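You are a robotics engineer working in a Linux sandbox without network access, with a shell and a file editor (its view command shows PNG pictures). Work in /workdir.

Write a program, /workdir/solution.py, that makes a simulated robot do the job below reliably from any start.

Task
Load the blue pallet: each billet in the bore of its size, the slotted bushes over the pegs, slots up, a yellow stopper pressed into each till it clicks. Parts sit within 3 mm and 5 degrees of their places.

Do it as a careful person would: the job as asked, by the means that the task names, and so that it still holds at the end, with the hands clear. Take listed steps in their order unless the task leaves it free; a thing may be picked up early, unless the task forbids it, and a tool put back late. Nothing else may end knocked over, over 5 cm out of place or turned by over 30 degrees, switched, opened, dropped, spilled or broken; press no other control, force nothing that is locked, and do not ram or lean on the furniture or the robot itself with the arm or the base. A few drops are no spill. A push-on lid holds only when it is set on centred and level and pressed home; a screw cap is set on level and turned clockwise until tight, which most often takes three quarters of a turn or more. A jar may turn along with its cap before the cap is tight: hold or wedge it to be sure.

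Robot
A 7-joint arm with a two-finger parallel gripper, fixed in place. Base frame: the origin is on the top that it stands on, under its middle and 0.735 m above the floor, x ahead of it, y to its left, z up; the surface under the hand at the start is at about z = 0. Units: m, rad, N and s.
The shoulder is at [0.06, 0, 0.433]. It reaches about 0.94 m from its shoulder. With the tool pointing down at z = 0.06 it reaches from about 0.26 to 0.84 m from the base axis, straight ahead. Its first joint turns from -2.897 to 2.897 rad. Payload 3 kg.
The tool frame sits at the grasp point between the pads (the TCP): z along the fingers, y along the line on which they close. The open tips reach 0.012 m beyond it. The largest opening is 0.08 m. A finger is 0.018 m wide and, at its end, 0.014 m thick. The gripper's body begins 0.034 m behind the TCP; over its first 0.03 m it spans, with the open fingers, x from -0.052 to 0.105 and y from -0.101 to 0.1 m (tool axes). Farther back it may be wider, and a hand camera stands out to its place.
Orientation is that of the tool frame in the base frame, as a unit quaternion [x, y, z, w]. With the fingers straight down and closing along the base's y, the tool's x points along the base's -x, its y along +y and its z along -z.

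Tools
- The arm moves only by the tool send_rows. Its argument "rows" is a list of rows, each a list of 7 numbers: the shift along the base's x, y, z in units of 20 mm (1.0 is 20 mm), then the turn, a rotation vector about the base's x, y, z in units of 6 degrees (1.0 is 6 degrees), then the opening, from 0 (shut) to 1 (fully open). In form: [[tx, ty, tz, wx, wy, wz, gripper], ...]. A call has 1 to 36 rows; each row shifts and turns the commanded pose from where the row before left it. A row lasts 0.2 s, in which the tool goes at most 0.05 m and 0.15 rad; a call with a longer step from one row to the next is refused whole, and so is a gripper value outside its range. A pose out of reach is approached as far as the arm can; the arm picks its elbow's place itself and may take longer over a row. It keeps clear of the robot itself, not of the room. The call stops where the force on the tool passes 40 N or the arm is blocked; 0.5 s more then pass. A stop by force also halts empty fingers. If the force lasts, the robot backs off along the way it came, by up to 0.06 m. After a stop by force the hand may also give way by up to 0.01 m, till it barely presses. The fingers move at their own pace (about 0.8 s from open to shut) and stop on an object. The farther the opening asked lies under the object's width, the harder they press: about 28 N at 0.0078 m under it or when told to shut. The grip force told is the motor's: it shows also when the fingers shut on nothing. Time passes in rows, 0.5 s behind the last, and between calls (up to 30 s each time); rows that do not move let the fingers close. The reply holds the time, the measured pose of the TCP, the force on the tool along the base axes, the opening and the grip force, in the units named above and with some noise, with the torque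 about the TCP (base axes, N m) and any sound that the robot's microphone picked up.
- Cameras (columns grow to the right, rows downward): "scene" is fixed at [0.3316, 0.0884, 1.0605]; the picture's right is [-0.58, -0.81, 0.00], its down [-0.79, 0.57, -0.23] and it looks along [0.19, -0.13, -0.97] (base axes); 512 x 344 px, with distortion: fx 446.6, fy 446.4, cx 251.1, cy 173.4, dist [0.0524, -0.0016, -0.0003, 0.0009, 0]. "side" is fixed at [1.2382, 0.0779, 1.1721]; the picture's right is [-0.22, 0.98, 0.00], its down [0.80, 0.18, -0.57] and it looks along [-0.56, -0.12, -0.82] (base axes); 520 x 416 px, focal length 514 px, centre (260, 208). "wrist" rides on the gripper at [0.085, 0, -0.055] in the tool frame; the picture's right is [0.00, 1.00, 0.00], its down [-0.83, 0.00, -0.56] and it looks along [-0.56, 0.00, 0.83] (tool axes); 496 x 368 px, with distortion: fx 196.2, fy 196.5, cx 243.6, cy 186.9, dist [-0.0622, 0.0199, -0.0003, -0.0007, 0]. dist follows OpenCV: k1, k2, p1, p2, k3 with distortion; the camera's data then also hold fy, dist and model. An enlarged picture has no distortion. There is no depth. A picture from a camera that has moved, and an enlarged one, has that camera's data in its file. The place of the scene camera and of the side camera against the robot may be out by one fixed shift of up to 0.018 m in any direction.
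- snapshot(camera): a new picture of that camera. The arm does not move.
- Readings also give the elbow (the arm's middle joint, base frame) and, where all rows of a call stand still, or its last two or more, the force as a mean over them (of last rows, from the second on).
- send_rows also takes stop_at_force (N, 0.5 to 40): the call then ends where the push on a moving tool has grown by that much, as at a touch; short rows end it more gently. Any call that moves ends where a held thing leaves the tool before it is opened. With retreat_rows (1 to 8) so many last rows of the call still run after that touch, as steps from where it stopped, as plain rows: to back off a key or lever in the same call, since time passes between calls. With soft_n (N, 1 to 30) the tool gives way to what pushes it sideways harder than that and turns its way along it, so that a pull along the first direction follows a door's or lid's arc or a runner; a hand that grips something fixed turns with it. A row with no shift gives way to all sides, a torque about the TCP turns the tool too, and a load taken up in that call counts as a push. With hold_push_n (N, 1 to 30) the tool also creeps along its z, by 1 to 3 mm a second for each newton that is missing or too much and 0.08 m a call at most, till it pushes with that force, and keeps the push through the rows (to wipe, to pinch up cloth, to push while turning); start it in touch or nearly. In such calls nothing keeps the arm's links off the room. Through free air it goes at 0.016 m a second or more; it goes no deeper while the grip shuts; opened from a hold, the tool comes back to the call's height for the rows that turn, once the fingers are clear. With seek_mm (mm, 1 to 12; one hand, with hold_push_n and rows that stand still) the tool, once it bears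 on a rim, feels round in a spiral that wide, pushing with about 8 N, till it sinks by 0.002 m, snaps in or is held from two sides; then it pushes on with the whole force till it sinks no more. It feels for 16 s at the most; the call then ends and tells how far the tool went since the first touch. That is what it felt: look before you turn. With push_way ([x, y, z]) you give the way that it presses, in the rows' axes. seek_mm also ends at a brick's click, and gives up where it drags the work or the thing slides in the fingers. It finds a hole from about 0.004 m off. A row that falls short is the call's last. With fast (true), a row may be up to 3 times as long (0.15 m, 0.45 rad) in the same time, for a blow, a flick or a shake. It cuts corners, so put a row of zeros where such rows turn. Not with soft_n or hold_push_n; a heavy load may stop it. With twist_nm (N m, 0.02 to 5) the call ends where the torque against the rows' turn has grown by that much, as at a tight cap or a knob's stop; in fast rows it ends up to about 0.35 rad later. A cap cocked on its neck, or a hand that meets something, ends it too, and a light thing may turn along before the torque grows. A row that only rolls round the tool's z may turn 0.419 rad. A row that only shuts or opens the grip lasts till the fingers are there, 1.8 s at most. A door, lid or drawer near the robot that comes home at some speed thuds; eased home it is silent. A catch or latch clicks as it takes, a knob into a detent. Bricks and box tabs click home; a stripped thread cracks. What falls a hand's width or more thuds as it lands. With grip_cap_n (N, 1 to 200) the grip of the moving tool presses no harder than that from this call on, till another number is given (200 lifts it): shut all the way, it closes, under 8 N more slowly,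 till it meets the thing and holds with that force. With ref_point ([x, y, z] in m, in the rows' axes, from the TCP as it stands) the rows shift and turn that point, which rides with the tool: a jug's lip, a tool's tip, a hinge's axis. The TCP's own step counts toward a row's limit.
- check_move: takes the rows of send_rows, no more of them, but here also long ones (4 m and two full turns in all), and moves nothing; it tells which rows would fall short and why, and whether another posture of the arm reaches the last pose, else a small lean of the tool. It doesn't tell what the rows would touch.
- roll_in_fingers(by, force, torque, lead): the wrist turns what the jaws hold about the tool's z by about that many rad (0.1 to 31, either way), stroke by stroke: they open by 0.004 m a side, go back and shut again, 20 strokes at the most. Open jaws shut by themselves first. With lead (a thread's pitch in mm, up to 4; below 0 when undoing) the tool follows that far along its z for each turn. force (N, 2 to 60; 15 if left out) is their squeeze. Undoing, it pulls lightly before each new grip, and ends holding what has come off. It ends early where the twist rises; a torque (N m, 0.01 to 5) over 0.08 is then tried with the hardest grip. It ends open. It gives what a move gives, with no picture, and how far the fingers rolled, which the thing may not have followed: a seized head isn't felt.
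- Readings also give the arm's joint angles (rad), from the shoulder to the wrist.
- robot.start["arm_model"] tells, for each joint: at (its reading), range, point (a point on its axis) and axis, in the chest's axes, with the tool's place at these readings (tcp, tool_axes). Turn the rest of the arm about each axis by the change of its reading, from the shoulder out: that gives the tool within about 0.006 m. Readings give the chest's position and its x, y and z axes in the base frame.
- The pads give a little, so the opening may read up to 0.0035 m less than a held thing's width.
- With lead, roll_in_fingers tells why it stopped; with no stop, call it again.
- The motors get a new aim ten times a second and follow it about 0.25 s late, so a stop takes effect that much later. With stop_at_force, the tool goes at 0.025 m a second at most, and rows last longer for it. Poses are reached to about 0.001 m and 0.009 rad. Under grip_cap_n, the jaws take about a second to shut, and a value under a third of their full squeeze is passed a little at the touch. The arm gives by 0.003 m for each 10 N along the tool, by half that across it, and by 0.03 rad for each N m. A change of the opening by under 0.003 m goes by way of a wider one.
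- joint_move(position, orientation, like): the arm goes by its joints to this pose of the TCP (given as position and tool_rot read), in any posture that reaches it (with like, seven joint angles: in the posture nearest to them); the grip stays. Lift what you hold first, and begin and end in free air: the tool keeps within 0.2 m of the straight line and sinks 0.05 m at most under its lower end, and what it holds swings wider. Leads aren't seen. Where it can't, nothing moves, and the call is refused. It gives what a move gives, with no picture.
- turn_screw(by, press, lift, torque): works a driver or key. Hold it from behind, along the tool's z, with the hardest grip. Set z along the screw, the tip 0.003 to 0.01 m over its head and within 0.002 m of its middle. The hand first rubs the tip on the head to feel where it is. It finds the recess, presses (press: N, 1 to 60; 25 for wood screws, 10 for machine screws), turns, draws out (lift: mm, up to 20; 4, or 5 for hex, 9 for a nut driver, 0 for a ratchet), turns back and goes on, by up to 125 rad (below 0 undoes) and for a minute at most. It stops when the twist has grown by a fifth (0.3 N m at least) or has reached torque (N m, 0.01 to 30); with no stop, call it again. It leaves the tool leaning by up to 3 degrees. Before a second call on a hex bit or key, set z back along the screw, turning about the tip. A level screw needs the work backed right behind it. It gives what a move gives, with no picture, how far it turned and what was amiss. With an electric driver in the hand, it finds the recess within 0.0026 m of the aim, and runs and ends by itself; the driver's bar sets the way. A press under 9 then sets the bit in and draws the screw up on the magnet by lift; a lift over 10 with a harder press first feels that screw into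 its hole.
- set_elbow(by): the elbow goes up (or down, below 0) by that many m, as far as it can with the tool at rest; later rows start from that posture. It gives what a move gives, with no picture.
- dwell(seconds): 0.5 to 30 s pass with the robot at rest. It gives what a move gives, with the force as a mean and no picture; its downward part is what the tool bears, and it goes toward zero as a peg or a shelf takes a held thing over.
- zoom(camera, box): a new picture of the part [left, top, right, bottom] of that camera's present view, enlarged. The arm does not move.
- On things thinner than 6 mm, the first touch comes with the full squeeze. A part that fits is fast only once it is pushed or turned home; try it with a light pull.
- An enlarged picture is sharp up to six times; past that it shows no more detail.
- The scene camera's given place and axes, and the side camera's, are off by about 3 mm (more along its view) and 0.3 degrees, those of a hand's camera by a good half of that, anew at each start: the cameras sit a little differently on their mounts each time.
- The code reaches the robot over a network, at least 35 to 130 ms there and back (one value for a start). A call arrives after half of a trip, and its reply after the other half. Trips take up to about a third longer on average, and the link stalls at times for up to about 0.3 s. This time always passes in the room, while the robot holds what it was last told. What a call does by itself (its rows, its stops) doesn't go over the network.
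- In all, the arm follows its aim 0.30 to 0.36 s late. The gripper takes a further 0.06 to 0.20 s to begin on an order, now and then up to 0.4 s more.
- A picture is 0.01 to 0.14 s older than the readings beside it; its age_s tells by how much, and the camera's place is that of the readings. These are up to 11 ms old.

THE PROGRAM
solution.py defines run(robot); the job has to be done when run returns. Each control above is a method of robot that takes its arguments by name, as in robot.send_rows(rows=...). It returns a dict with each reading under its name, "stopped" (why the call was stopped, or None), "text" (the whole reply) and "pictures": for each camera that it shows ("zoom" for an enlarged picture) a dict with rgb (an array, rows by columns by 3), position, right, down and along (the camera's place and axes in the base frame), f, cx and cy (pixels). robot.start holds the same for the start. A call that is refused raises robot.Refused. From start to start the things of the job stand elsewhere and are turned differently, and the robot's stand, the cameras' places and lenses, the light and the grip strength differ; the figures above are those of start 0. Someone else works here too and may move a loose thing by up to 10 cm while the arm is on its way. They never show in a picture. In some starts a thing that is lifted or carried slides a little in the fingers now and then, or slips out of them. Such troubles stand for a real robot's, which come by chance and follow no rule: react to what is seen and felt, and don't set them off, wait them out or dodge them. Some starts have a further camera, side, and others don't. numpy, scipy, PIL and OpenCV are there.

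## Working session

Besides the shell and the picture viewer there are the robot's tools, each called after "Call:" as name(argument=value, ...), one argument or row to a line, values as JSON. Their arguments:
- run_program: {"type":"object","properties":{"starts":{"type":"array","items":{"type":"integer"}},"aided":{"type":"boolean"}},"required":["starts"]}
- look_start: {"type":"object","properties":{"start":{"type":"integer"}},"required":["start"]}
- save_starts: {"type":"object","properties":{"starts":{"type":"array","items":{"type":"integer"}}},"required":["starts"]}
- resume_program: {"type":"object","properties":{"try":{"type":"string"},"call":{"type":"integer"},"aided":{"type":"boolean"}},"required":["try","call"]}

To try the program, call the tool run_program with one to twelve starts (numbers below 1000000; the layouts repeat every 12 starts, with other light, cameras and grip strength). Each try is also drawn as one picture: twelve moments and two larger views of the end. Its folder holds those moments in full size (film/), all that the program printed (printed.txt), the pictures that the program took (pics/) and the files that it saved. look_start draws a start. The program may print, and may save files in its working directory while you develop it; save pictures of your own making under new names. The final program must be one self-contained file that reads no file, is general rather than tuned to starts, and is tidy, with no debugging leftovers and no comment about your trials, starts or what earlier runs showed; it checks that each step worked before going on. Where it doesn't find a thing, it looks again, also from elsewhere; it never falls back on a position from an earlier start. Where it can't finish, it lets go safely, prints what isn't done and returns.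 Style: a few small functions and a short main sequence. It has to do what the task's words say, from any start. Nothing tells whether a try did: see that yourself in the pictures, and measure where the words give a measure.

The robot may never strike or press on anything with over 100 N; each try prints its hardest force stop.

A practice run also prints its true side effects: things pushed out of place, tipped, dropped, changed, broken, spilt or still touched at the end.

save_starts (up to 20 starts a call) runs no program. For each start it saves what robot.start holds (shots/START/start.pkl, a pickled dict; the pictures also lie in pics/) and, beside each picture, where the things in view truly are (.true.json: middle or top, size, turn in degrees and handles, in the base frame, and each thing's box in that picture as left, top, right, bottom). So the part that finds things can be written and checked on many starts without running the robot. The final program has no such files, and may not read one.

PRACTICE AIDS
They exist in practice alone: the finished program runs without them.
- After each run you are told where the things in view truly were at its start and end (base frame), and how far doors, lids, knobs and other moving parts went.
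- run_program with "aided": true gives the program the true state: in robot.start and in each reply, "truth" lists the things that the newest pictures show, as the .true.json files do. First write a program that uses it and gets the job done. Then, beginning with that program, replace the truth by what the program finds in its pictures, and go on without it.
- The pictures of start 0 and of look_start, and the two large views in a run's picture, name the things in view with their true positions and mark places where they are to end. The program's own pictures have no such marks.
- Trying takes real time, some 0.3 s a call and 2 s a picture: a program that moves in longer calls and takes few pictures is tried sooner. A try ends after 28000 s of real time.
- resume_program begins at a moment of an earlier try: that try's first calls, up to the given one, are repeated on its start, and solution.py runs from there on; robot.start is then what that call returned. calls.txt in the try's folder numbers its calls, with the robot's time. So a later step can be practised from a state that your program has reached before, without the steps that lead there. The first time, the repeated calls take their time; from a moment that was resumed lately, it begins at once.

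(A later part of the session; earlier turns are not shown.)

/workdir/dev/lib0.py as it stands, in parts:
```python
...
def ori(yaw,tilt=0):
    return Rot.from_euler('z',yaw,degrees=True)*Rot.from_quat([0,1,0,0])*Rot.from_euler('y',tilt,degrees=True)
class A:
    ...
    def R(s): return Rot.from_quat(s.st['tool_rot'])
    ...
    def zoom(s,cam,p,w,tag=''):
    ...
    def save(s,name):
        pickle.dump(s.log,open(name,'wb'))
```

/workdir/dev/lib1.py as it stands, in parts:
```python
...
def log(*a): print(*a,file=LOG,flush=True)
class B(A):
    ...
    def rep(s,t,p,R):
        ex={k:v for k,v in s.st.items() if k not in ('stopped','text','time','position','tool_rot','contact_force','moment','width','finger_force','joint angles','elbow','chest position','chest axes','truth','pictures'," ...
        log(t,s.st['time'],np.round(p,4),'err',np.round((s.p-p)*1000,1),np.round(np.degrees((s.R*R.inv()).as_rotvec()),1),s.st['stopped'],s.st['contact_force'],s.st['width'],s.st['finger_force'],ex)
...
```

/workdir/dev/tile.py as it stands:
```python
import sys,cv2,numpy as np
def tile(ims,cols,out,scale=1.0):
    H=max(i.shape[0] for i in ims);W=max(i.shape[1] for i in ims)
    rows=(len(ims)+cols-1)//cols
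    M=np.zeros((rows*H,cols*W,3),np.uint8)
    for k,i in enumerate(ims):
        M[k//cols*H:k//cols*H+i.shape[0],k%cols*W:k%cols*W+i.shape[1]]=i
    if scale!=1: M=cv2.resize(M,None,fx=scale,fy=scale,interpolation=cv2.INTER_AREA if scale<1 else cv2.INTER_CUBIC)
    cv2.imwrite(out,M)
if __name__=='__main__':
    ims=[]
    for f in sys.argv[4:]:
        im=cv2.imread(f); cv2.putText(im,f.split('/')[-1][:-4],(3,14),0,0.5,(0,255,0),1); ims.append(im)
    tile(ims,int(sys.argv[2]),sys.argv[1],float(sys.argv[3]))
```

```bash
cd /workdir; d=$(ls -d runs/* | tail -1); cat $d/log.txt | head -16
```

```text
servo [[0.6, -1.4, -0.3], [-0.4, 1.7, -0.6], [0.0, 0.4, 0.5], [0.2, -1.1, 0.6], [-0.5, -0.2, -0.6]]
servo [[1.0, -0.8, 0.5], [0.3, 0.5, 0.5], [-0.7, -1.2, -0.5], [-0.2, 1.0, 0.0], [0.2, -0.5, -1.0]]
servo [[0.1, 1.4, 1.5], [-0.8, 0.0, 0.2], [0.4, 0.1, -1.0], [0.2, -0.1, 0.1], [0.3, -0.1, 0.1]]
servo [[-0.7, -1.0, 0.9], [0.0, -0.2, -0.2], [-0.3, 1.1, -0.2], [0.6, -1.0, -0.2], [0.3, 0.7, -0.3]]
1 {} [[-0.2, -0.6, 0.9], [-0.6, 0.9, -0.5], [0.9, -1.3, 0.9], [-0.7, -0.1, 0.8], [1.1, 0.8, -0.1], [-1.4, 0.4, -0.2]] 1.0
3 {} [[-0.4, 0.0, -0.6], [0.9, -0.5, -2.2], [-0.7, -0.7, -0.8], [0.5, 0.8, 1.4], [0.7, 1.0, 1.4], [-0.6, 0.3, -2.5]] 1.4
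10 {} [[-0.3, -0.5, 2.6], [0.1, -0.4, -1.0], [0.6, -0.1, 0.0], [-1.5, 0.7, 0.1], [0.2, 0.4, 0.2], [2.0, -0.8, -0.6]] 2.8
30 {} [[-0.6, 0.7, 1.0], [-1.0, -0.4, 0.4], [0.2, -0.7, -0.6], [1.0, -0.3, 0.1], [-0.4, -0.6, 0.5], [-0.6, 1.3, -0.4]] 6.8
3 {'stop_at_force': 8} [[-0.5, 0.0, 0.4], [-0.2, 0.2, -0.4], [1.1, 0.6, 1.3], [-0.4, -0.9, -3.0], [-1.3, 0.1, 1.9], [0.8, 0.5, -1.3]] 2.0
15 {'stop_at_force': 8} [[0.5, 0.3, 1.2], [0.3, -0.5, -0.5], [-0.4, 0.2, 1.6], [-0.8, 0.2, -2.6], [0.8, -0.9, 0.6], [-0.3, 0.8, 0.5]] 3.8
6 {'soft_n': 2} [[0.1, -0.8, 0.2], [0.1, 0.0, -0.3], [0.1, 0.1, 0.2], [-0.2, 0.2, 0.0], [-0.3, -0.2, 0.0], [-0.2, -0.1, 0.0]] 2.0
6 {'soft_n': 2, 'stop_at_force': 8} [[0.8, 0.5, 0.3], [-0.4, -0.3, -0.9], [0.0, 0.1, 0.5], [0.2, -0.1, -0.2], [0.1, 0.0, 0.4], [-0.4, -0.1, 0.1]] 2.0
0.002 [[-0.1, 0.1, 0.2], [0.9, -0.8, -0.2], [-0.8, 0.9, 0.1], [0.4, 0.5, -0.3], [-0.2, -0.3, -1.3], [0.0, 0.0, 0.2]]
0.005 [[-1.3, -0.2, 0.0], [-0.2, 0.0, -0.2], [0.6, 0.6, 0.3], [0.0, 0.2, 0.0], [-0.1, -0.1, 0.9], [1.1, -0.5, -0.9]]
0.01 [[0.0, 0.1, 0.5], [0.5, 0.8, -0.1], [1.3, -0.4, 0.1], [-1.3, 0.4, 0.8], [0.2, 0.1, 0.1], [-0.8, -0.8, -0.6]]
time: 172.1
```

```bash
cd /workdir; cat >> dev/lib1.py <<'E'
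class C(B):
    def go(s,p=None,R=None,g=None,step=0.04,still=0,quiet=True,**kw):
        p=s.p if p is None else np.array(p); R=s.cR if R is None else R
        if g is not None: s.g=g
        d=p-s.p; w=(R*s.R.inv()).as_rotvec()
        n=int(max(1,np.ceil(np.linalg.norm(d)/step),np.ceil(np.linalg.norm(w)/0.14)))
        rows=[[*(d/n/0.02),*(np.degrees(w)/n/6),s.g]]*n+[[0]*6+[s.g]]*still
        s.st=s.r.send_rows(rows=[[float(x) for x in r] for r in rows],**kw)
        s.cp,s.cR=p,R
        if not quiet: s.rep('go',p,R)
    def still(s,n,g=None,quiet=False,**kw):
        if g is not None: s.g=g
        s.st=s.r.send_rows(rows=[[0]*6+[s.g]]*n,**kw)
        if not quiet: s.rep('still',s.cp,s.cR)
E
cat dev/lib0.py dev/lib1.py > solution.py; cat >> solution.py <<'E'
def pick(a,p,z,w,yaw):
    a.go((*p,0.13),ori(yaw),g=(w+0.016)/0.08)
    a.go((*p,z+0.03))
    a.go((*p,z),stop_at_force=6,soft_n=6,quiet=False)
    a.still(1,g=0)
    a.go((*p,0.13))
def hand(a,tag):
    r=a.r.zoom(camera='wrist',box=[140,160,350,316]); a.log.append((tag,'wrist',r['pictures']['zoom'],{k:v for k,v in a.st.items() if k!='pictures'}))
def put(a,t,z,zend,f,tag,w):
    log('---',tag)
    a.go((*t,0.13)); a.go((*t,z+0.012)); hand(a,tag); a.go((*t,z+0.003),soft_n=5,quiet=False)
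    a.cp=np.array((*t,zend))
    a.still(5,hold_push_n=f,seek_mm=4)
    hand(a,tag+' in')
    a.still(1,g=(w+0.01)/0.08); a.go((*t,0.14))
def run(robot):
    a=C(robot)
    a.go((0.5,0,0.2))
    pick(a,(0.709,-0.081),0.038,0.02,0)
    put(a,(0.54-0.093,0.005),0.066,0.046,10,'b20',0.02)
    pick(a,(0.728,-0.026),0.038,0.025,0)
    put(a,(0.54-0.031+0.002,0.005+0.002),0.066,0.046,10,'b25',0.025)
    pick(a,(0.464,-0.16),0.038,0.03,0)
    put(a,(0.54-0.031,-0.058),0.09,0.066,10,'bush',0.03)
    pick(a,(0.533,0.076),0.038,0.03,-90)
    put(a,(0.54+0.031+0.002,-0.058-0.002),0.09,0.066,10,'bush',0.03)
    pick(a,(0.525,-0.144),0.0255,0.014,90)
    put(a,(0.54-0.031,-0.058),0.1035,0.0945,25,'stopper',0.014)
    pick(a,(0.713,0.059),0.0255,0.014,90)
    put(a,(0.54+0.031+0.002,-0.058+0.001),0.1035,0.0945,25,'stopper',0.014)
    a.go((0.6,0.1,0.2))
    a.zoom('side',(0.54,-0.058,0.07),50,'side')
    a.save('d2.pkl')
    print([(t['name'],t['centre'],t.get('foot_top_z'),t.get('tilt')) for t in a.r.snapshot(camera='side')['truth'] if t['centre'][2]>0.026])
E
```

```text
(no output)
```

Call:
run_program(
  starts=[2],
  aided=true,
)

```text
start 2: the program ran to its end; ended at 149 s after 82 calls; force stops 1, the hardest at 40 N; side effects: none; picture: runs/010_start2/film.png
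truly, at the start (base frame, m): thirty five millimetre billet middle [0.908, 0.039, 0.025], turned -1.0 degrees; thirty millimetre billet middle [0.803, -0.108, 0.025], turned -6.0 degrees; twenty five millimetre billet middle [0.728, -0.026, 0.025], turned 103.0 degrees; twenty millimetre billet middle [0.709, -0.081, 0.025], turned -167.0 degrees; slotted bush middle [0.464, -0.16, 0.025], turned 78.0 degrees; slotted bush middle [0.322, -0.287, 0.025], turned 53.0 degrees; slotted bush middle [0.298, -0.043, 0.025], turned 157.0 degrees; slotted bush middle [0.533, 0.076, 0.025], turned 81.0 degrees; bush stopper middle [0.713, 0.059, 0.013], turned -95.0 degrees; bush stopper middle [0.525, -0.144, 0.013], turned 40.0 degrees; bush stopper middle [0.376, -0.125, 0.013], turned -118.0 degrees; bush stopper middle [0.564, -0.237, 0.013], turned -13.0 degrees; parts pallet middle [0.54, -0.025, 0.026], turned -180.0 degrees
truly, at the end (base frame, m): thirty five millimetre billet middle [0.908, 0.039, 0.025], turned -1.0 degrees; thirty millimetre billet middle [0.803, -0.108, 0.025], turned -6.0 degrees; twenty five millimetre billet middle [0.508, 0.006, 0.033], turned 102.0 degrees; twenty millimetre billet middle [0.446, 0.005, 0.033], turned -167.0 degrees; slotted bush middle [0.489, -0.21, 0.025], turned 76.0 degrees; slotted bush middle [0.322, -0.287, 0.025], turned 53.0 degrees; slotted bush middle [0.298, -0.043, 0.025], turned 157.0 degrees; slotted bush middle [0.571, -0.058, 0.053], turned 81.0 degrees; bush stopper middle [0.571, -0.058, 0.082], turned -96.0 degrees; bush stopper middle [0.508, -0.058, 0.065], turned 38.0 degrees; bush stopper middle [0.376, -0.125, 0.013], turned -118.0 degrees; bush stopper middle [0.564, -0.237, 0.013], turned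 -13.0 degrees; parts pallet middle [0.539, -0.025, 0.026], turned -180.0 degrees; bore plug middle [0.4, -0.245, 0.018], turned 90.0 degrees; bore plug middle [0.435, -0.265, 0.018], turned 90.0 degrees
truly, parts that move: pulse button slides from 0 (shut) to 4 (open) mm: -0 at the start, -0 to -0 on the way, -0 at the end; vice jaw slides from 0 (shut) to 36 (open) mm: 0 at the start, 0 to 0 on the way, 0 at the end
[('twenty five millimetre billet', [0.508, 0.006, 0.033], [0.008, 0.058], 0), ('twenty millimetre billet', [0.446, 0.005, 0.033], [0.008, 0.058], 0), ('slotted bush', [0.571, -0.058, 0.053], [0.028, 0.078], 0), ('bush stopper', [0.571, -0.058, 0.082], [0.069, 0.094], 0), ('bush stopper', [0.508, -0.058, 0.065], [0.052, 0.077], 0)]
```

```bash
cd /workdir; d=$(ls -d runs/* | tail -1); cut -c1-420 $d/log.txt; python3 dev/tile.py dev/a.png 5 0.7 $(ls $d/pics/*.png | grep -v 000_)
```

```text
go 6.7 [ 0.709 -0.081  0.038] err [0.  0.  0.1] [0.  0.  0.1] None [-0.2, -0.6, 0.0] 0.0364 0.1 {}
still 8.1 [ 0.709 -0.081  0.038] err [-0.1  0.   0. ] [0.  0.  0.1] None [0.4, -0.2, 1.1] 0.0194 37.1 {'mean force': [0.14, 0.2, 0.03]}
--- b20
go 14.2 [0.447 0.005 0.069] err [ 0.2 -0.2 -0.4] [0.  0.1 0.1] None [0.3, 0.1, -0.6] 0.0194 36.9 {}
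still 23.2 [0.447 0.005 0.046] err [-2.   0.5  0.1] [-0.2 -0.7  0.6] stopped in row 5: it sank and bears again, or is held from two sides; the commanded pose is now the measured one [-0.4, -0.8, 1.1] 0.0194 37.0 {'mean force': [-0.38, -0.23, 5.15], 'the tool went since the first touch': [-0.002, 0.0006, 0.0002], 'stopped in row 5': 'it sank and bears again, or is held from two sides; the commanded pose is now the mea
still 25.2 [0.447 0.005 0.046] err [-2.   0.5  0. ] [-0.2 -0.7  0.6] None [0.2, 0.6, -1.0] 0.0303 0.1 {'mean force': [0.15, 0.16, 0.08]}
go 32.1 [ 0.728 -0.026  0.038] err [-0.8 -0.2  0.4] [ 0.1 -0.1  0.2] None [-0.6, 0.7, 0.6] 0.0413 0.0 {}
still 33.5 [ 0.728 -0.026  0.038] err [-0.8 -0.4  0.4] [-0.5  0.1  0.1] None [-0.7, -0.8, -0.1] 0.0243 37.0 {'mean force': [-0.04, -0.26, 0.23]}
--- b25
go 39.2 [0.511 0.007 0.069] err [-0.4 -0.7 -0.8] [-0.3  0.   0.1] None [-0.2, -0.2, -2.4] 0.0243 36.4 {}
still 45.0 [0.511 0.007 0.046] err [-4.2 -1.2  0.1] [-0.2  0.1  0. ] stopped in row 5: it sank and bears again, or is held from two sides; the commanded pose is now the measured one [0.2, -0.3, -2.4] 0.0243 37.0 {'mean force': [-1.57, -0.64, 4.22], 'the tool went since the first touch': [-0.0036, -0.0007, -0.0197], 'stopped in row 5': 'it sank and bears again, or is held from two sides; the commanded pose is now the 
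still 47.0 [0.511 0.007 0.046] err [-3.9 -1.1  0.2] [-0.2  0.1  0. ] None [-0.2, -0.1, 0.2] 0.0355 0.1 {'mean force': [0.05, -0.19, -0.39]}
go 53.4 [ 0.464 -0.16   0.038] err [0.1 0.3 0.2] [0.1 0.1 0. ] None [0.1, 0.1, 0.6] 0.0464 0.0 {}
still 54.8 [ 0.464 -0.16   0.038] err [-0.1  0.5  0.1] [0.1 0.1 0. ] None [-0.4, -0.2, -0.6] 0.0001 28.5 {'mean force': [0.14, 0.04, -0.3]}
--- bush
go 59.7 [ 0.509 -0.058  0.093] err [ 0.2  0.5 -0.3] [ 0.   0.2 -0.1] None [0.0, -0.1, 0.6] 0.0001 28.8 {}
still 66.2 [ 0.509 -0.058  0.066] err [-0.8  2.1 -1.6] [ 0.   0.  -0.1] stopped in row 5: the force on the tool passed its limit at 40 N (the readings are from after the stop); the commanded pose is now the measured one [-0.2, -0.3, -0.6] 0.0001 0.1 {'mean force': [-1.33, -0.06, 5.37], 'the tool went since the first touch': [-0.0008, 0.0017, 0.0], 'stops so far': '1, the hardest at 40 N', 'stopped in row 5': 'the for
still 67.7 [ 0.509 -0.058  0.066] err [-0.9  1.8 -1.7] [-0.1  0.  -0.1] None [0.0, 1.1, 0.1] 0.0399 0.1 {'mean force': [-0.08, 0.07, 0.24], 'stops so far': '1, the hardest at 40 N'}
go 75.3 [0.533 0.076 0.038] err [-0.2  0.3 -0.4] [ 0.   0.  -0.2] None [-0.7, -0.6, -0.8] 0.0461 0.0 {'stops so far': '1, the hardest at 40 N'}
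still 76.7 [0.533 0.076 0.038] err [-0.2  0.3 -0.5] [ 0.   0.  -0.2] None [0.2, 0.9, -0.2] 0.0295 37.2 {'mean force': [0.09, 0.19, -0.08], 'stops so far': '1, the hardest at 40 N'}
--- bush
go 81.9 [ 0.573 -0.06   0.093] err [-0.2  0.3  0.1] [ 0.1  0.1 -0. ] None [-0.1, -0.9, -1.8] 0.0295 36.8 {'stops so far': '1, the hardest at 40 N'}
still 88.2 [ 0.573 -0.06   0.066] err [-2.8  3.  -0.5] [ 0.6 -0.2  0.2] stopped in row 5: it sank and bears again, or is held from two sides; the commanded pose is now the measured one [0.5, -0.6, 1.3] 0.0295 37.0 {'mean force': [-0.53, 1.19, 4.52], 'the tool went since the first touch': [-0.0029, 0.0028, -0.0236], 'stops so far': '1, the hardest at 40 N', 'stopped in row 5': 'it sank and bears again, or is held from
still 89.5 [ 0.573 -0.06   0.066] err [-2.8  3.  -0.5] [ 0.6 -0.1  0.2] None [-1.0, -0.2, -0.4] 0.0401 0.1 {'mean force': [-0.13, 0.09, 0.0], 'stops so far': '1, the hardest at 40 N'}
go 99.2 [ 0.525  -0.144   0.0255] err [ 0.  -0.1  0.3] [ 0.1 -0.1 -0.2] None [0.4, 0.5, -0.6] 0.0303 0.1 {'stops so far': '1, the hardest at 40 N'}
still 100.6 [ 0.525  -0.144   0.0255] err [-0.2  0.1  0.1] [ 0.1 -0.1  0.2] None [0.0, 0.3, -0.5] 0.0122 37.1 {'mean force': [0.25, -0.22, 0.17], 'stops so far': '1, the hardest at 40 N'}
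--- stopper
go 105.6 [ 0.509  -0.058   0.1065] err [-0.2 -0.1  0.5] [ 0.1 -0.2  0. ] None [-0.2, 0.9, 0.0] 0.0122 37.0 {'stops so far': '1, the hardest at 40 N'}
still 125.0 [ 0.509  -0.058   0.0945] err [ -0.1  -0.1 -17.2] [-0.1 -0.1 -1. ] None [-1.2, -2.5, 8.4] 0.0125 36.8 {'mean force': [-0.27, -0.04, 7.02], 'the tool went since the first touch': [0.0, -0.0002, -0.0001], 'stops so far': '1, the hardest at 40 N'}
still 127.4 [ 0.509  -0.058   0.0945] err [ -0.1   0.1 -17.2] [ 0.1 -0.1 -0.9] None [0.6, -0.3, -0.4] 0.0238 0.0 {'mean force': [-0.07, -0.08, 0.27], 'stops so far': '1, the hardest at 40 N'}
go 133.8 [0.713  0.059  0.0255] err [-0.8  0.1 -0.4] [0.6 0.1 0. ] None [0.7, -0.1, 0.1] 0.0298 0.1 {'stops so far': '1, the hardest at 40 N'}
still 135.0 [0.713  0.059  0.0255] err [-0.7  0.  -0.3] [ 0.6  0.1 -0.2] None [0.1, 0.4, 0.2] 0.0131 37.2 {'mean force': [0.29, 0.1, 0.25], 'stops so far': '1, the hardest at 40 N'}
--- stopper
go 140.3 [ 0.573  -0.057   0.1065] err [-0.1 -0.2 -0.3] [ 0.1 -0.1  0. ] None [0.3, 0.2, -0.1] 0.0131 37.4 {'stops so far': '1, the hardest at 40 N'}
still 143.7 [ 0.573  -0.057   0.0945] err [-2.3 -0.4 -0.3] [0.4 0.4 0. ] stopped in row 5: it sank and bears again, or is held from two sides; the commanded pose is now the measured one [-0.4, 0.0, 1.2] 0.0131 37.4 {'mean force': [-3.65, 0.25, 8.54], 'the tool went since the first touch': [-0.0026, 0.0002, -0.0077], 'heard': 'snap', 'stops so far': '1, the hardest at 40 N', 'stopped in row 5': 'it sank and bears agai
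still 145.6 [ 0.573  -0.057   0.0945] err [-2.4 -0.3 -0.5] [0.4 0.4 0. ] None [0.8, 0.1, -0.6] 0.024 0.1 {'mean force': [-0.15, 0.02, 0.18], 'stops so far': '1, the hardest at 40 N'}
```

View /workdir/dev/a.png

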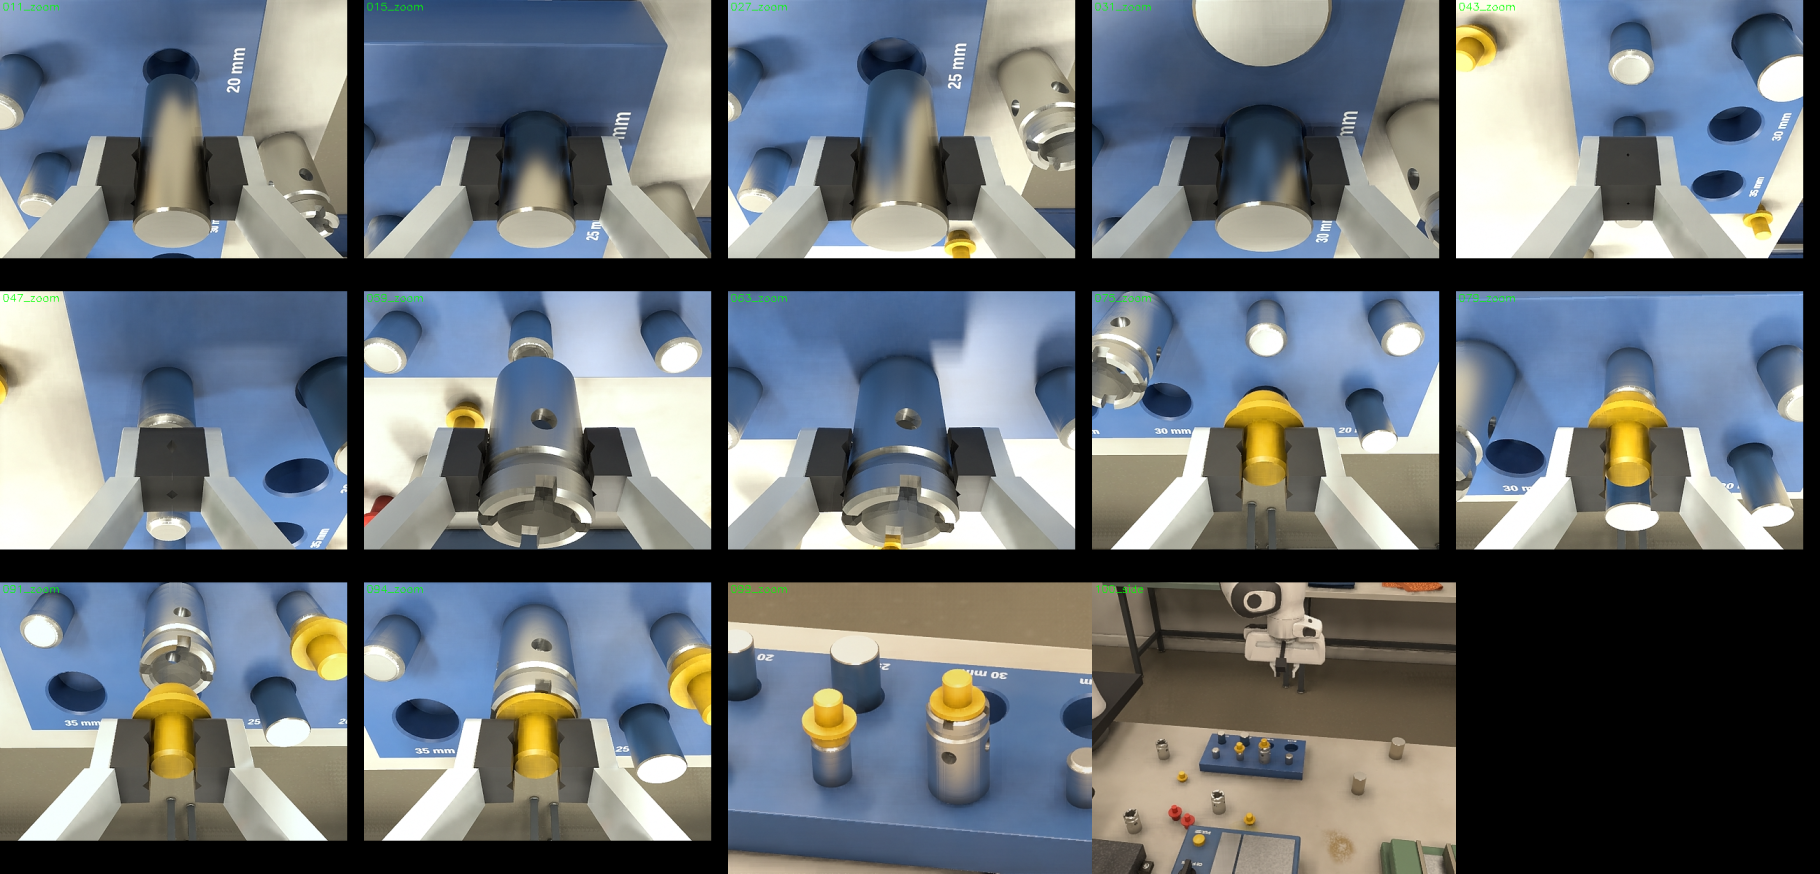

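```bash
cd /workdir; ls dev runs; cat runs/010_start2/calls.txt | sed -n 20,40p; ls runs/010_start2/film
```

```text
dev:
a.png
b.png
ba.py
ba2.py
lib0.py
lib1.py
lst.py
m_scene0.png
m_scene1.png
m_side0.png
m_side1.png
m_wrist0.png
m_wrist1.png
meas.py
mont.py
rect.py
tile.py

runs:
002_start3
003_start2
004_start2
005_start10
006_start2
007_start11
007_start2
007_start4
008_start2
009_start2
010_start2
20 36.9 s send_rows
21 38.1 s send_rows
22 38.2 s zoom
23 39.2 s send_rows
24 45.0 s send_rows
25 45.1 s zoom
26 47.0 s send_rows
27 48.4 s send_rows
28 50.1 s send_rows
29 51.3 s send_rows
30 53.4 s send_rows
31 54.8 s send_rows
32 56.2 s send_rows
33 57.6 s send_rows
34 58.6 s send_rows
35 58.7 s zoom
36 59.7 s send_rows
37 66.2 s send_rows
38 66.3 s zoom
39 67.7 s send_rows
40 68.9 s send_rows
00_0s.png
01_12s.png
02_23s.png
03_35s.png
04_50s.png
05_66s.png
06_72s.png
07_88s.png
08_102s.png
09_132s.png
10_139s.png
11_149s.png
```

```bash
cd /workdir; cat > dev/collect.py <<'E'
import numpy as np, cv2, pickle
from scipy.spatial.transform import Rotation
def axes(pose): return Rotation.from_euler("ZY",[pose[3],np.pi+pose[4]]).as_matrix()
def azimuth(p): return np.arctan2(p[1],p[0]-0.06)
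class Arm:
    def __init__(s,robot): s.robot=robot; s.now=robot.start; s.rec=[]
    def pose(s):
        p=np.array(s.now['position']); R=Rotation.from_quat(s.now['tool_rot']).as_matrix()
        lo=azimuth(p)-0.75*np.pi; yaw=(np.arctan2(-R[0,1],R[1,1])-lo)%(2*np.pi)+lo
        return np.r_[p,yaw,np.arctan2(R[2,0],-R[2,2])]
    def move(s,goal):
        a=s.pose(); d=goal-a
        n=int(max(np.linalg.norm(d[:3])/0.04,np.linalg.norm(d[3:])/0.13))+1
        P=[a+d*(i+1)/n for i in range(n)]+[goal]
        last=a[:3],Rotation.from_quat(s.now['tool_rot']).as_matrix(); rows=[]
        for q in P:
            rows.append([*((q[:3]-last[0])/0.02).tolist(),*(Rotation.from_matrix(axes(q)@last[1].T).as_rotvec(degrees=True)/6).tolist(),1]); last=q[:3],axes(q)
        while rows:
            s.now=s.robot.send_rows(rows=rows[:36]); rows=rows[36:]
        e=s.pose()-goal
        if np.abs(e[:3]).max()>0.006 or np.abs(e[3:]).max()>0.03 or s.now['stopped']: print('off',np.round(goal,2),np.round(e,3),s.now['joint angles'])
    def zoom(s,cam,box,tag):
        r=s.robot.zoom(camera=cam,box=box)
        s.rec.append(dict(tag=tag,cam=cam,pic=r['pictures']['zoom'],now={k:s.now[k] for k in ('position','tool_rot','width','joint angles')},truth=r.get('truth')))
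def eye(cam,yaw,tilt):
    q=np.r_[cam,yaw,tilt]; q[:3]-=axes(q)@[.085,0,-.055]; return q
def run(robot):
    a=Arm(robot)
    q=a.pose(); q[2]=0.35; a.move(q)
    a.zoom('scene',[0,0,512,344],'scene')
    P=None
    for t in robot.start['truth']+a.rec[-1]['truth']:
        if 'pallet' in t['name']: P=np.array(t['centre'])
    if P is None:
        bt=[t for t in robot.start['truth'] if 'pulse' in t['name']][0]['centre']
        P=np.array([0.54,-0.025,0]) if bt[0]>0.3 else np.array([0.364,-0.4,0])
    P[2]=0.03
    az=azimuth(P); out=np.array([np.cos(az),np.sin(az),0]); side=np.array([-np.sin(az),np.cos(az),0])
    for r,l,t in ((.24,.1,.35),(.38,.1,.35),(.52,.1,.3),(.62,.1,.05),(.62,-.1,.05),(.52,-.1,.3),(.38,-.1,.35),(.24,-.1,.35)):
        a.move(eye(np.array([.06,0,.42])+r*out+l*side,az,t))
        a.zoom('wrist',[84,0,404,238],'survey')
    for yaw,t in ((0,.35),(-1.3,0),(1.5,0),(2.9,.35)):
        q=np.r_[P,az+yaw,t]; q[:3]-=axes(q)@(np.array([.085,0,-.055])+0.27*np.array([-.33,0,.944]))
        a.move(q); a.zoom('wrist',[94,10,394,232],'cal')
    pickle.dump(dict(rec=a.rec,start={k:v for k,v in robot.start.items()},P=P),open('survey.pkl','wb'))
E
cp dev/collect.py solution.py
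```

```text
(no output)
```

Call:
run_program(
  starts=[0,1,3,6,9,10],
  aided=true,
)

```text
start 0: the program ran to its end; ended at 32 s after 26 calls; force stops 0; side effects: none; picture: runs/011_start0/film.png
truly, at the start (base frame, m): thirty five millimetre billet middle [0.63, -0.197, 0.025], turned 127.0 degrees; thirty millimetre billet middle [0.598, 0.077, 0.025], turned -43.0 degrees; twenty five millimetre billet middle [0.913, -0.073, 0.025], turned -50.0 degrees; twenty millimetre billet middle [0.73, -0.043, 0.025], turned -62.0 degrees; slotted bush middle [0.409, -0.162, 0.025], turned -119.0 degrees; slotted bush middle [0.257, 0.05, 0.025], turned -164.0 degrees; slotted bush middle [0.278, -0.125, 0.025], turned 91.0 degrees; slotted bush middle [0.337, -0.078, 0.025], turned 131.0 degrees; bush stopper middle [0.81, -0.099, 0.013], turned -14.0 degrees; bush stopper middle [0.75, 0.06, 0.013], turned -43.0 degrees; bush stopper middle [0.317, -0.242, 0.013], turned 34.0 degrees; bush stopper middle [0.19, -0.13, 0.013], turned -112.0 degrees; comparator head middle [0.3, -0.463, 0.187], slid to 0.0003 (shut 0.0, open 0.042); pulse button middle [0.492, -0.355, 0.075], slid to -0.0 (shut 0.0, open 0.004); demagnetiser power switch middle [0.492, -0.43, 0.081], turned to 0.0 degrees (shut 0.0, open 60.0); bore plug middle [0.435, -0.265, 0.018], turned 90.0 degrees
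truly, at the end (base frame, m): thirty five millimetre billet middle [0.63, -0.197, 0.025], turned 127.0 degrees; thirty millimetre billet middle [0.598, 0.077, 0.025], turned -43.0 degrees; twenty five millimetre billet middle [0.913, -0.073, 0.025], turned -50.0 degrees; twenty millimetre billet middle [0.73, -0.043, 0.025], turned -62.0 degrees; slotted bush middle [0.409, -0.162, 0.025], turned -119.0 degrees; slotted bush middle [0.257, 0.05, 0.025], turned -164.0 degrees; slotted bush middle [0.278, -0.125, 0.025], turned 91.0 degrees; slotted bush middle [0.337, -0.078, 0.025], turned 131.0 degrees; bush stopper middle [0.81, -0.099, 0.013], turned -14.0 degrees; bush stopper middle [0.75, 0.06, 0.013], turned -43.0 degrees; bush stopper middle [0.317, -0.242, 0.013], turned 34.0 degrees; bush stopper middle [0.19, -0.13, 0.013], turned -112.0 degrees; parts pallet middle [0.54, -0.025, 0.026], turned -180.0 degrees; bore plug middle [0.4, -0.245, 0.018], turned 90.0 degrees; bore plug middle [0.435, -0.265, 0.018], turned 90.0 degrees; pulse button middle [0.492, -0.355, 0.075], slid to -0.0 (shut 0.0, open 0.004)
truly, parts that move: comparator head slides from 0 (shut) to 42 (open) mm: 0.3 at the start, 0.3 to 0.3 on the way, 0.3 at the end; pulse button slides from 0 (shut) to 4 (open) mm: -0 at the start, -0 to -0 on the way, -0 at the end; demagnetiser power switch turns from 0 (shut) to 60 (open) degrees: 0 at the start, 0 to 0 on the way, 0 at the end; vice jaw slides from 0 (shut) to 36 (open) mm: 0 at the start, 0 to 0 on the way, 0 at the end

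start 1: the program ran to its end; ended at 33 s after 26 calls; force stops 0; side effects: none; picture: runs/011_start1/film.png
truly, at the start (base frame, m): thirty five millimetre billet middle [0.491, -0.519, 0.025], turned -32.0 degrees; thirty millimetre billet middle [0.374, -0.737, 0.025], turned -169.0 degrees; twenty five millimetre billet middle [0.221, -0.406, 0.025], turned 78.0 degrees; twenty millimetre billet middle [0.319, -0.539, 0.025], turned -78.0 degrees; slotted bush middle [0.165, -0.337, 0.025], turned 22.0 degrees; slotted bush middle [0.184, -0.248, 0.025], turned -129.0 degrees; slotted bush middle [0.074, -0.258, 0.025], turned -121.0 degrees; slotted bush middle [0.262, -0.221, 0.025], turned 154.0 degrees; bush stopper middle [0.464, -0.604, 0.013], turned 96.0 degrees; bush stopper middle [0.419, -0.657, 0.013], turned 70.0 degrees; bush stopper middle [0.262, -0.587, 0.013], turned -90.0 degrees; bush stopper middle [0.336, -0.231, 0.013], turned -145.0 degrees; pulse button middle [0.097, -0.599, 0.075], slid to -0.0 (shut 0.0, open 0.004); bore plug middle [0.12, -0.495, 0.018], turned 45.0 degrees; bore plug middle [0.11, -0.456, 0.018], turned 45.0 degrees; demagnetiser power switch middle [0.044, -0.652, 0.081], turned to 0.0 degrees (shut 0.0, open 60.0)
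truly, at the end (base frame, m): thirty five millimetre billet middle [0.491, -0.519, 0.025], turned -32.0 degrees; thirty millimetre billet middle [0.374, -0.737, 0.025], turned -169.0 degrees; twenty five millimetre billet middle [0.221, -0.406, 0.025], turned 78.0 degrees; twenty millimetre billet middle [0.319, -0.539, 0.025], turned -78.0 degrees; slotted bush middle [0.165, -0.337, 0.025], turned 22.0 degrees; slotted bush middle [0.184, -0.248, 0.025], turned -129.0 degrees; slotted bush middle [0.074, -0.258, 0.025], turned -121.0 degrees; slotted bush middle [0.262, -0.221, 0.025], turned 154.0 degrees; bush stopper middle [0.464, -0.604, 0.013], turned 96.0 degrees; bush stopper middle [0.419, -0.657, 0.013], turned 70.0 degrees; bush stopper middle [0.262, -0.587, 0.013], turned -90.0 degrees; bush stopper middle [0.336, -0.231, 0.013], turned -145.0 degrees; parts pallet middle [0.364, -0.4, 0.026], turned 135.0 degrees; bore plug middle [0.11, -0.456, 0.018], turned 45.0 degrees; bore plug middle [0.12, -0.495, 0.018], turned 45.0 degrees; pulse button middle [0.097, -0.599, 0.075], slid to -0.0 (shut 0.0, open 0.004)
truly, parts that move: pulse button slides from 0 (shut) to 4 (open) mm: -0 at the start, -0 to -0 on the way, -0 at the end; demagnetiser power switch turns from 0 (shut) to 60 (open) degrees: 0 at the start, 0 to 0 on the way, 0 at the end; comparator head slides from 0 (shut) to 42 (open) mm: 0.3 at the start, 0.3 to 0.3 on the way, 0.3 at the end; vice jaw slides from 0 (shut) to 36 (open) mm: 0 at the start, 0 to 0 on the way, 0 at the end

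start 3: the program ran to its end; ended at 32 s after 26 calls; force stops 0; side effects: none; picture: runs/011_start3/film.png
truly, at the start (base frame, m): thirty five millimetre billet middle [0.665, 0.271, 0.025], turned -38.0 degrees; thirty millimetre billet middle [0.57, 0.332, 0.025], turned -131.0 degrees; twenty five millimetre billet middle [0.613, 0.393, 0.025], turned -21.0 degrees; twenty millimetre billet middle [0.545, 0.215, 0.025], turned -40.0 degrees; slotted bush middle [0.392, 0.114, 0.025], turned 29.0 degrees; slotted bush middle [0.243, 0.187, 0.025], turned 74.0 degrees; slotted bush middle [0.267, 0.241, 0.025], turned -152.0 degrees; slotted bush middle [0.435, 0.161, 0.025], turned 112.0 degrees; bush stopper middle [0.519, 0.294, 0.013], turned 135.0 degrees; bush stopper middle [0.613, 0.607, 0.013], turned 49.0 degrees; bush stopper middle [0.162, 0.217, 0.013], turned -70.0 degrees; bush stopper middle [0.469, 0.221, 0.013], turned -121.0 degrees; parts pallet middle [0.4, 0.364, 0.026], turned -135.0 degrees
truly, at the end (base frame, m): thirty five millimetre billet middle [0.665, 0.271, 0.025], turned -38.0 degrees; thirty millimetre billet middle [0.57, 0.332, 0.025], turned -131.0 degrees; twenty five millimetre billet middle [0.613, 0.393, 0.025], turned -21.0 degrees; twenty millimetre billet middle [0.545, 0.215, 0.025], turned -40.0 degrees; slotted bush middle [0.392, 0.114, 0.025], turned 29.0 degrees; slotted bush middle [0.243, 0.187, 0.025], turned 74.0 degrees; slotted bush middle [0.267, 0.241, 0.025], turned -152.0 degrees; slotted bush middle [0.435, 0.161, 0.025], turned 112.0 degrees; bush stopper middle [0.519, 0.294, 0.013], turned 135.0 degrees; bush stopper middle [0.613, 0.607, 0.013], turned 49.0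 degrees; bush stopper middle [0.162, 0.217, 0.013], turned -70.0 degrees; bush stopper middle [0.469, 0.221, 0.013], turned -121.0 degrees; parts pallet middle [0.4, 0.364, 0.026], turned -135.0 degrees; bore plug middle [0.456, 0.11, 0.018], turned 135.0 degrees; bore plug middle [0.495, 0.12, 0.018], turned 135.0 degrees; pulse button middle [0.599, 0.097, 0.075], slid to -0.0 (shut 0.0, open 0.004)
truly, parts that move: vice jaw slides from 0 (shut) to 36 (open) mm: 0 at the start, 0 to 0 on the way, 0 at the end; pulse button slides from 0 (shut) to 4 (open) mm: -0 at the start, -0 to -0 on the way, -0 at the end; comparator head slides from 0 (shut) to 42 (open) mm: 0.3 at the start, 0.3 to 0.3 on the way, 0.3 at the end

start 6: the program ran to its end; ended at 34 s after 26 calls; force stops 0; side effects: none; picture: runs/011_start6/film.png
truly, at the start (base frame, m): thirty five millimetre billet middle [0.679, -0.015, 0.025], turned 13.0 degrees; thirty millimetre billet middle [0.684, -0.205, 0.025], turned -81.0 degrees; twenty five millimetre billet middle [0.551, 0.134, 0.025], turned 33.0 degrees; twenty millimetre billet middle [0.472, -0.176, 0.025], turned -91.0 degrees; slotted bush middle [0.215, 0.108, 0.025], turned 113.0 degrees; slotted bush middle [0.468, 0.129, 0.025], turned 122.0 degrees; slotted bush middle [0.447, -0.127, 0.025], turned 73.0 degrees; slotted bush middle [0.186, 0.051, 0.025], turned -166.0 degrees; bush stopper middle [0.534, -0.124, 0.013], turned -178.0 degrees; bush stopper middle [0.629, 0.049, 0.013], turned -161.0 degrees; bush stopper middle [0.537, -0.077, 0.013], turned -50.0 degrees; bush stopper middle [0.214, -0.093, 0.013], turned -107.0 degrees; pulse button middle [0.392, -0.305, 0.075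], slid to -0.0 (shut 0.0, open 0.004); bore plug middle [0.335, -0.215, 0.018], turned 90.0 degrees; parts pallet middle [0.44, 0.025, 0.026], turned -180.0 degrees; demagnetiser power switch middle [0.392, -0.38, 0.081], turned to 0.0 degrees (shut 0.0, open 60.0)
truly, at the end (base frame, m): thirty five millimetre billet middle [0.679, -0.015, 0.025], turned 13.0 degrees; thirty millimetre billet middle [0.684, -0.205, 0.025], turned -81.0 degrees; twenty five millimetre billet middle [0.551, 0.134, 0.025], turned 33.0 degrees; twenty millimetre billet middle [0.472, -0.176, 0.025], turned -91.0 degrees; slotted bush middle [0.215, 0.108, 0.025], turned 113.0 degrees; slotted bush middle [0.468, 0.129, 0.025], turned 122.0 degrees; slotted bush middle [0.447, -0.127, 0.025], turned 73.0 degrees; slotted bush middle [0.186, 0.051, 0.025], turned -166.0 degrees; bush stopper middle [0.534, -0.124, 0.013], turned -178.0 degrees; bush stopper middle [0.629, 0.049, 0.013], turned -161.0 degrees; bush stopper middle [0.537, -0.077, 0.013], turned -50.0 degrees; bush stopper middle [0.214, -0.093, 0.013], turned -107.0 degrees; parts pallet middle [0.44, 0.025, 0.026], turned -180.0 degrees; bore plug middle [0.3, -0.195, 0.018], turned 90.0 degrees; bore plug middle [0.335, -0.215, 0.018], turned 90.0 degrees; pulse button middle [0.392, -0.305, 0.075], slid to -0.0 (shut 0.0, open 0.004)
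truly, parts that move: pulse button slides from 0 (shut) to 4 (open) mm: -0 at the start, -0 to -0 on the way, -0 at the end; demagnetiser power switch turns from 0 (shut) to 60 (open) degrees: 0 at the start, 0 to 0 on the way, 0 at the end; vice jaw slides from 0 (shut) to 36 (open) mm: 0 at the start, 0 to 0 on the way, 0 at the end

start 9: the program ran to its end; ended at 32 s after 26 calls; force stops 0; side effects: none; picture: runs/011_start9/film.png
truly, at the start (base frame, m): thirty five millimetre billet middle [0.706, -0.114, 0.025], turned 99.0 degrees; thirty millimetre billet middle [0.516, -0.229, 0.025], turned 19.0 degrees; twenty five millimetre billet middle [0.793, 0.028, 0.025], turned -106.0 degrees; twenty millimetre billet middle [0.622, -0.139, 0.025], turned -126.0 degrees; slotted bush middle [0.436, -0.185, 0.025], turned -111.0 degrees; slotted bush middle [0.369, -0.113, 0.025], turned -111.0 degrees; slotted bush middle [0.258, -0.199, 0.025], turned -121.0 degrees; slotted bush middle [0.317, -0.031, 0.025], turned -42.0 degrees; bush stopper middle [0.875, -0.001, 0.013], turned -112.0 degrees; bush stopper middle [0.474, -0.133, 0.013], turned 180.0 degrees; bush stopper middle [0.338, 0.07, 0.013], turned -148.0 degrees; bush stopper middle [0.369, -0.173, 0.013], turned -80.0 degrees; pulse button middle [0.492, -0.355, 0.075], slid to -0.0 (shut 0.0, open 0.004); bore plug middle [0.435, -0.265, 0.018], turned 90.0 degrees; bore plug middle [0.4, -0.245, 0.018], turned 90.0 degrees; demagnetiser power switch middle [0.492, -0.43, 0.081], turned to 0.0 degrees (shut 0.0, open 60.0)
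truly, at the end (base frame, m): thirty five millimetre billet middle [0.706, -0.114, 0.025], turned 99.0 degrees; thirty millimetre billet middle [0.516, -0.229, 0.025], turned 19.0 degrees; twenty five millimetre billet middle [0.793, 0.028, 0.025], turned -106.0 degrees; twenty millimetre billet middle [0.622, -0.139, 0.025], turned -126.0 degrees; slotted bush middle [0.436, -0.185, 0.025], turned -111.0 degrees; slotted bush middle [0.369, -0.113, 0.025], turned -111.0 degrees; slotted bush middle [0.258, -0.199, 0.025], turned -121.0 degrees; slotted bush middle [0.317, -0.031, 0.025], turned -42.0 degrees; bush stopper middle [0.875, -0.001, 0.013], turned -112.0 degrees; bush stopper middle [0.474, -0.133, 0.013], turned 180.0 degrees; bush stopper middle [0.338, 0.07, 0.013], turned -148.0 degrees; bush stopper middle [0.369, -0.173, 0.013], turned -80.0 degrees; parts pallet middle [0.54, -0.025, 0.026], turned -180.0 degrees; bore plug middle [0.4, -0.245, 0.018], turned 90.0 degrees; bore plug middle [0.435, -0.265, 0.018], turned 90.0 degrees; pulse button middle [0.492, -0.355, 0.075], slid to -0.0 (shut 0.0, open 0.004)
truly, parts that move: pulse button slides from 0 (shut) to 4 (open) mm: -0 at the start, -0 to -0 on the way, -0 at the end; demagnetiser power switch turns from 0 (shut) to 60 (open) degrees: 0 at the start, 0 to 0 on the way, 0 at the end; vice jaw slides from 0 (shut) to 36 (open) mm: 0 at the start, 0 to 0 on the way, 0 at the end

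start 10: the program ran to its end; ended at 31 s after 26 calls; force stops 0; side effects: none; picture: runs/011_start10/film.png
truly, at the start (base frame, m): thirty five millimetre billet middle [0.664, -0.107, 0.025], turned -152.0 degrees; thirty millimetre billet middle [0.689, -0.175, 0.025], turned -81.0 degrees; twenty five millimetre billet middle [0.429, -0.187, 0.025], turned 148.0 degrees; twenty millimetre billet middle [0.683, 0.014, 0.025], turned -167.0 degrees; slotted bush middle [0.224, -0.057, 0.025], turned 152.0 degrees; slotted bush middle [0.436, 0.079, 0.025], turned 129.0 degrees; slotted bush middle [0.295, -0.185, 0.025], turned 177.0 degrees; slotted bush middle [0.161, -0.062, 0.025], turned -59.0 degrees; bush stopper middle [0.553, -0.146, 0.013], turned -3.0 degrees; bush stopper middle [0.293, -0.133, 0.013], turned 80.0 degrees; bush stopper middle [0.229, 0.021, 0.013], turned 104.0 degrees; bush stopper middle [0.499, -0.163, 0.013], turned 55.0 degrees; parts pallet middle [0.44, -0.025, 0.026], turned 180.0 degrees
truly, at the end (base frame, m): thirty five millimetre billet middle [0.664, -0.107, 0.025], turned -152.0 degrees; thirty millimetre billet middle [0.689, -0.175, 0.025], turned -81.0 degrees; twenty five millimetre billet middle [0.429, -0.187, 0.025], turned 148.0 degrees; twenty millimetre billet middle [0.683, 0.014, 0.025], turned -167.0 degrees; slotted bush middle [0.224, -0.057, 0.025], turned 152.0 degrees; slotted bush middle [0.436, 0.079, 0.025], turned 129.0 degrees; slotted bush middle [0.295, -0.185, 0.025], turned 177.0 degrees; slotted bush middle [0.161, -0.062, 0.025], turned -59.0 degrees; bush stopper middle [0.553, -0.146, 0.013], turned -3.0 degrees; bush stopper middle [0.293, -0.133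, 0.013], turned 80.0 degrees; bush stopper middle [0.229, 0.021, 0.013], turned 104.0 degrees; bush stopper middle [0.499, -0.163, 0.013], turned 55.0 degrees; parts pallet middle [0.44, -0.025, 0.026], turned 180.0 degrees; bore plug middle [0.3, -0.245, 0.018], turned 90.0 degrees; bore plug middle [0.335, -0.265, 0.018], turned 90.0 degrees; pulse button middle [0.392, -0.355, 0.075], slid to -0.0 (shut 0.0, open 0.004)
truly, parts that move: vice jaw slides from 0 (shut) to 36 (open) mm: 0 at the start, 0 to 0 on the way, 0 at the end; vice crank turns from 0 (shut) to 3240 (open) degrees: 0 at the start, 0 to 0 on the way, 0 at the end; pulse button slides from 0 (shut) to 4 (open) mm: -0 at the start, -0 to -0 on the way, -0 at the end
```

```bash
cd /workdir; python3 dev/tile.py dev/a.png 5 0.7 $(ls runs/011_start10/pics/*.png | grep -v 000_)
```

```text
(no output)
```

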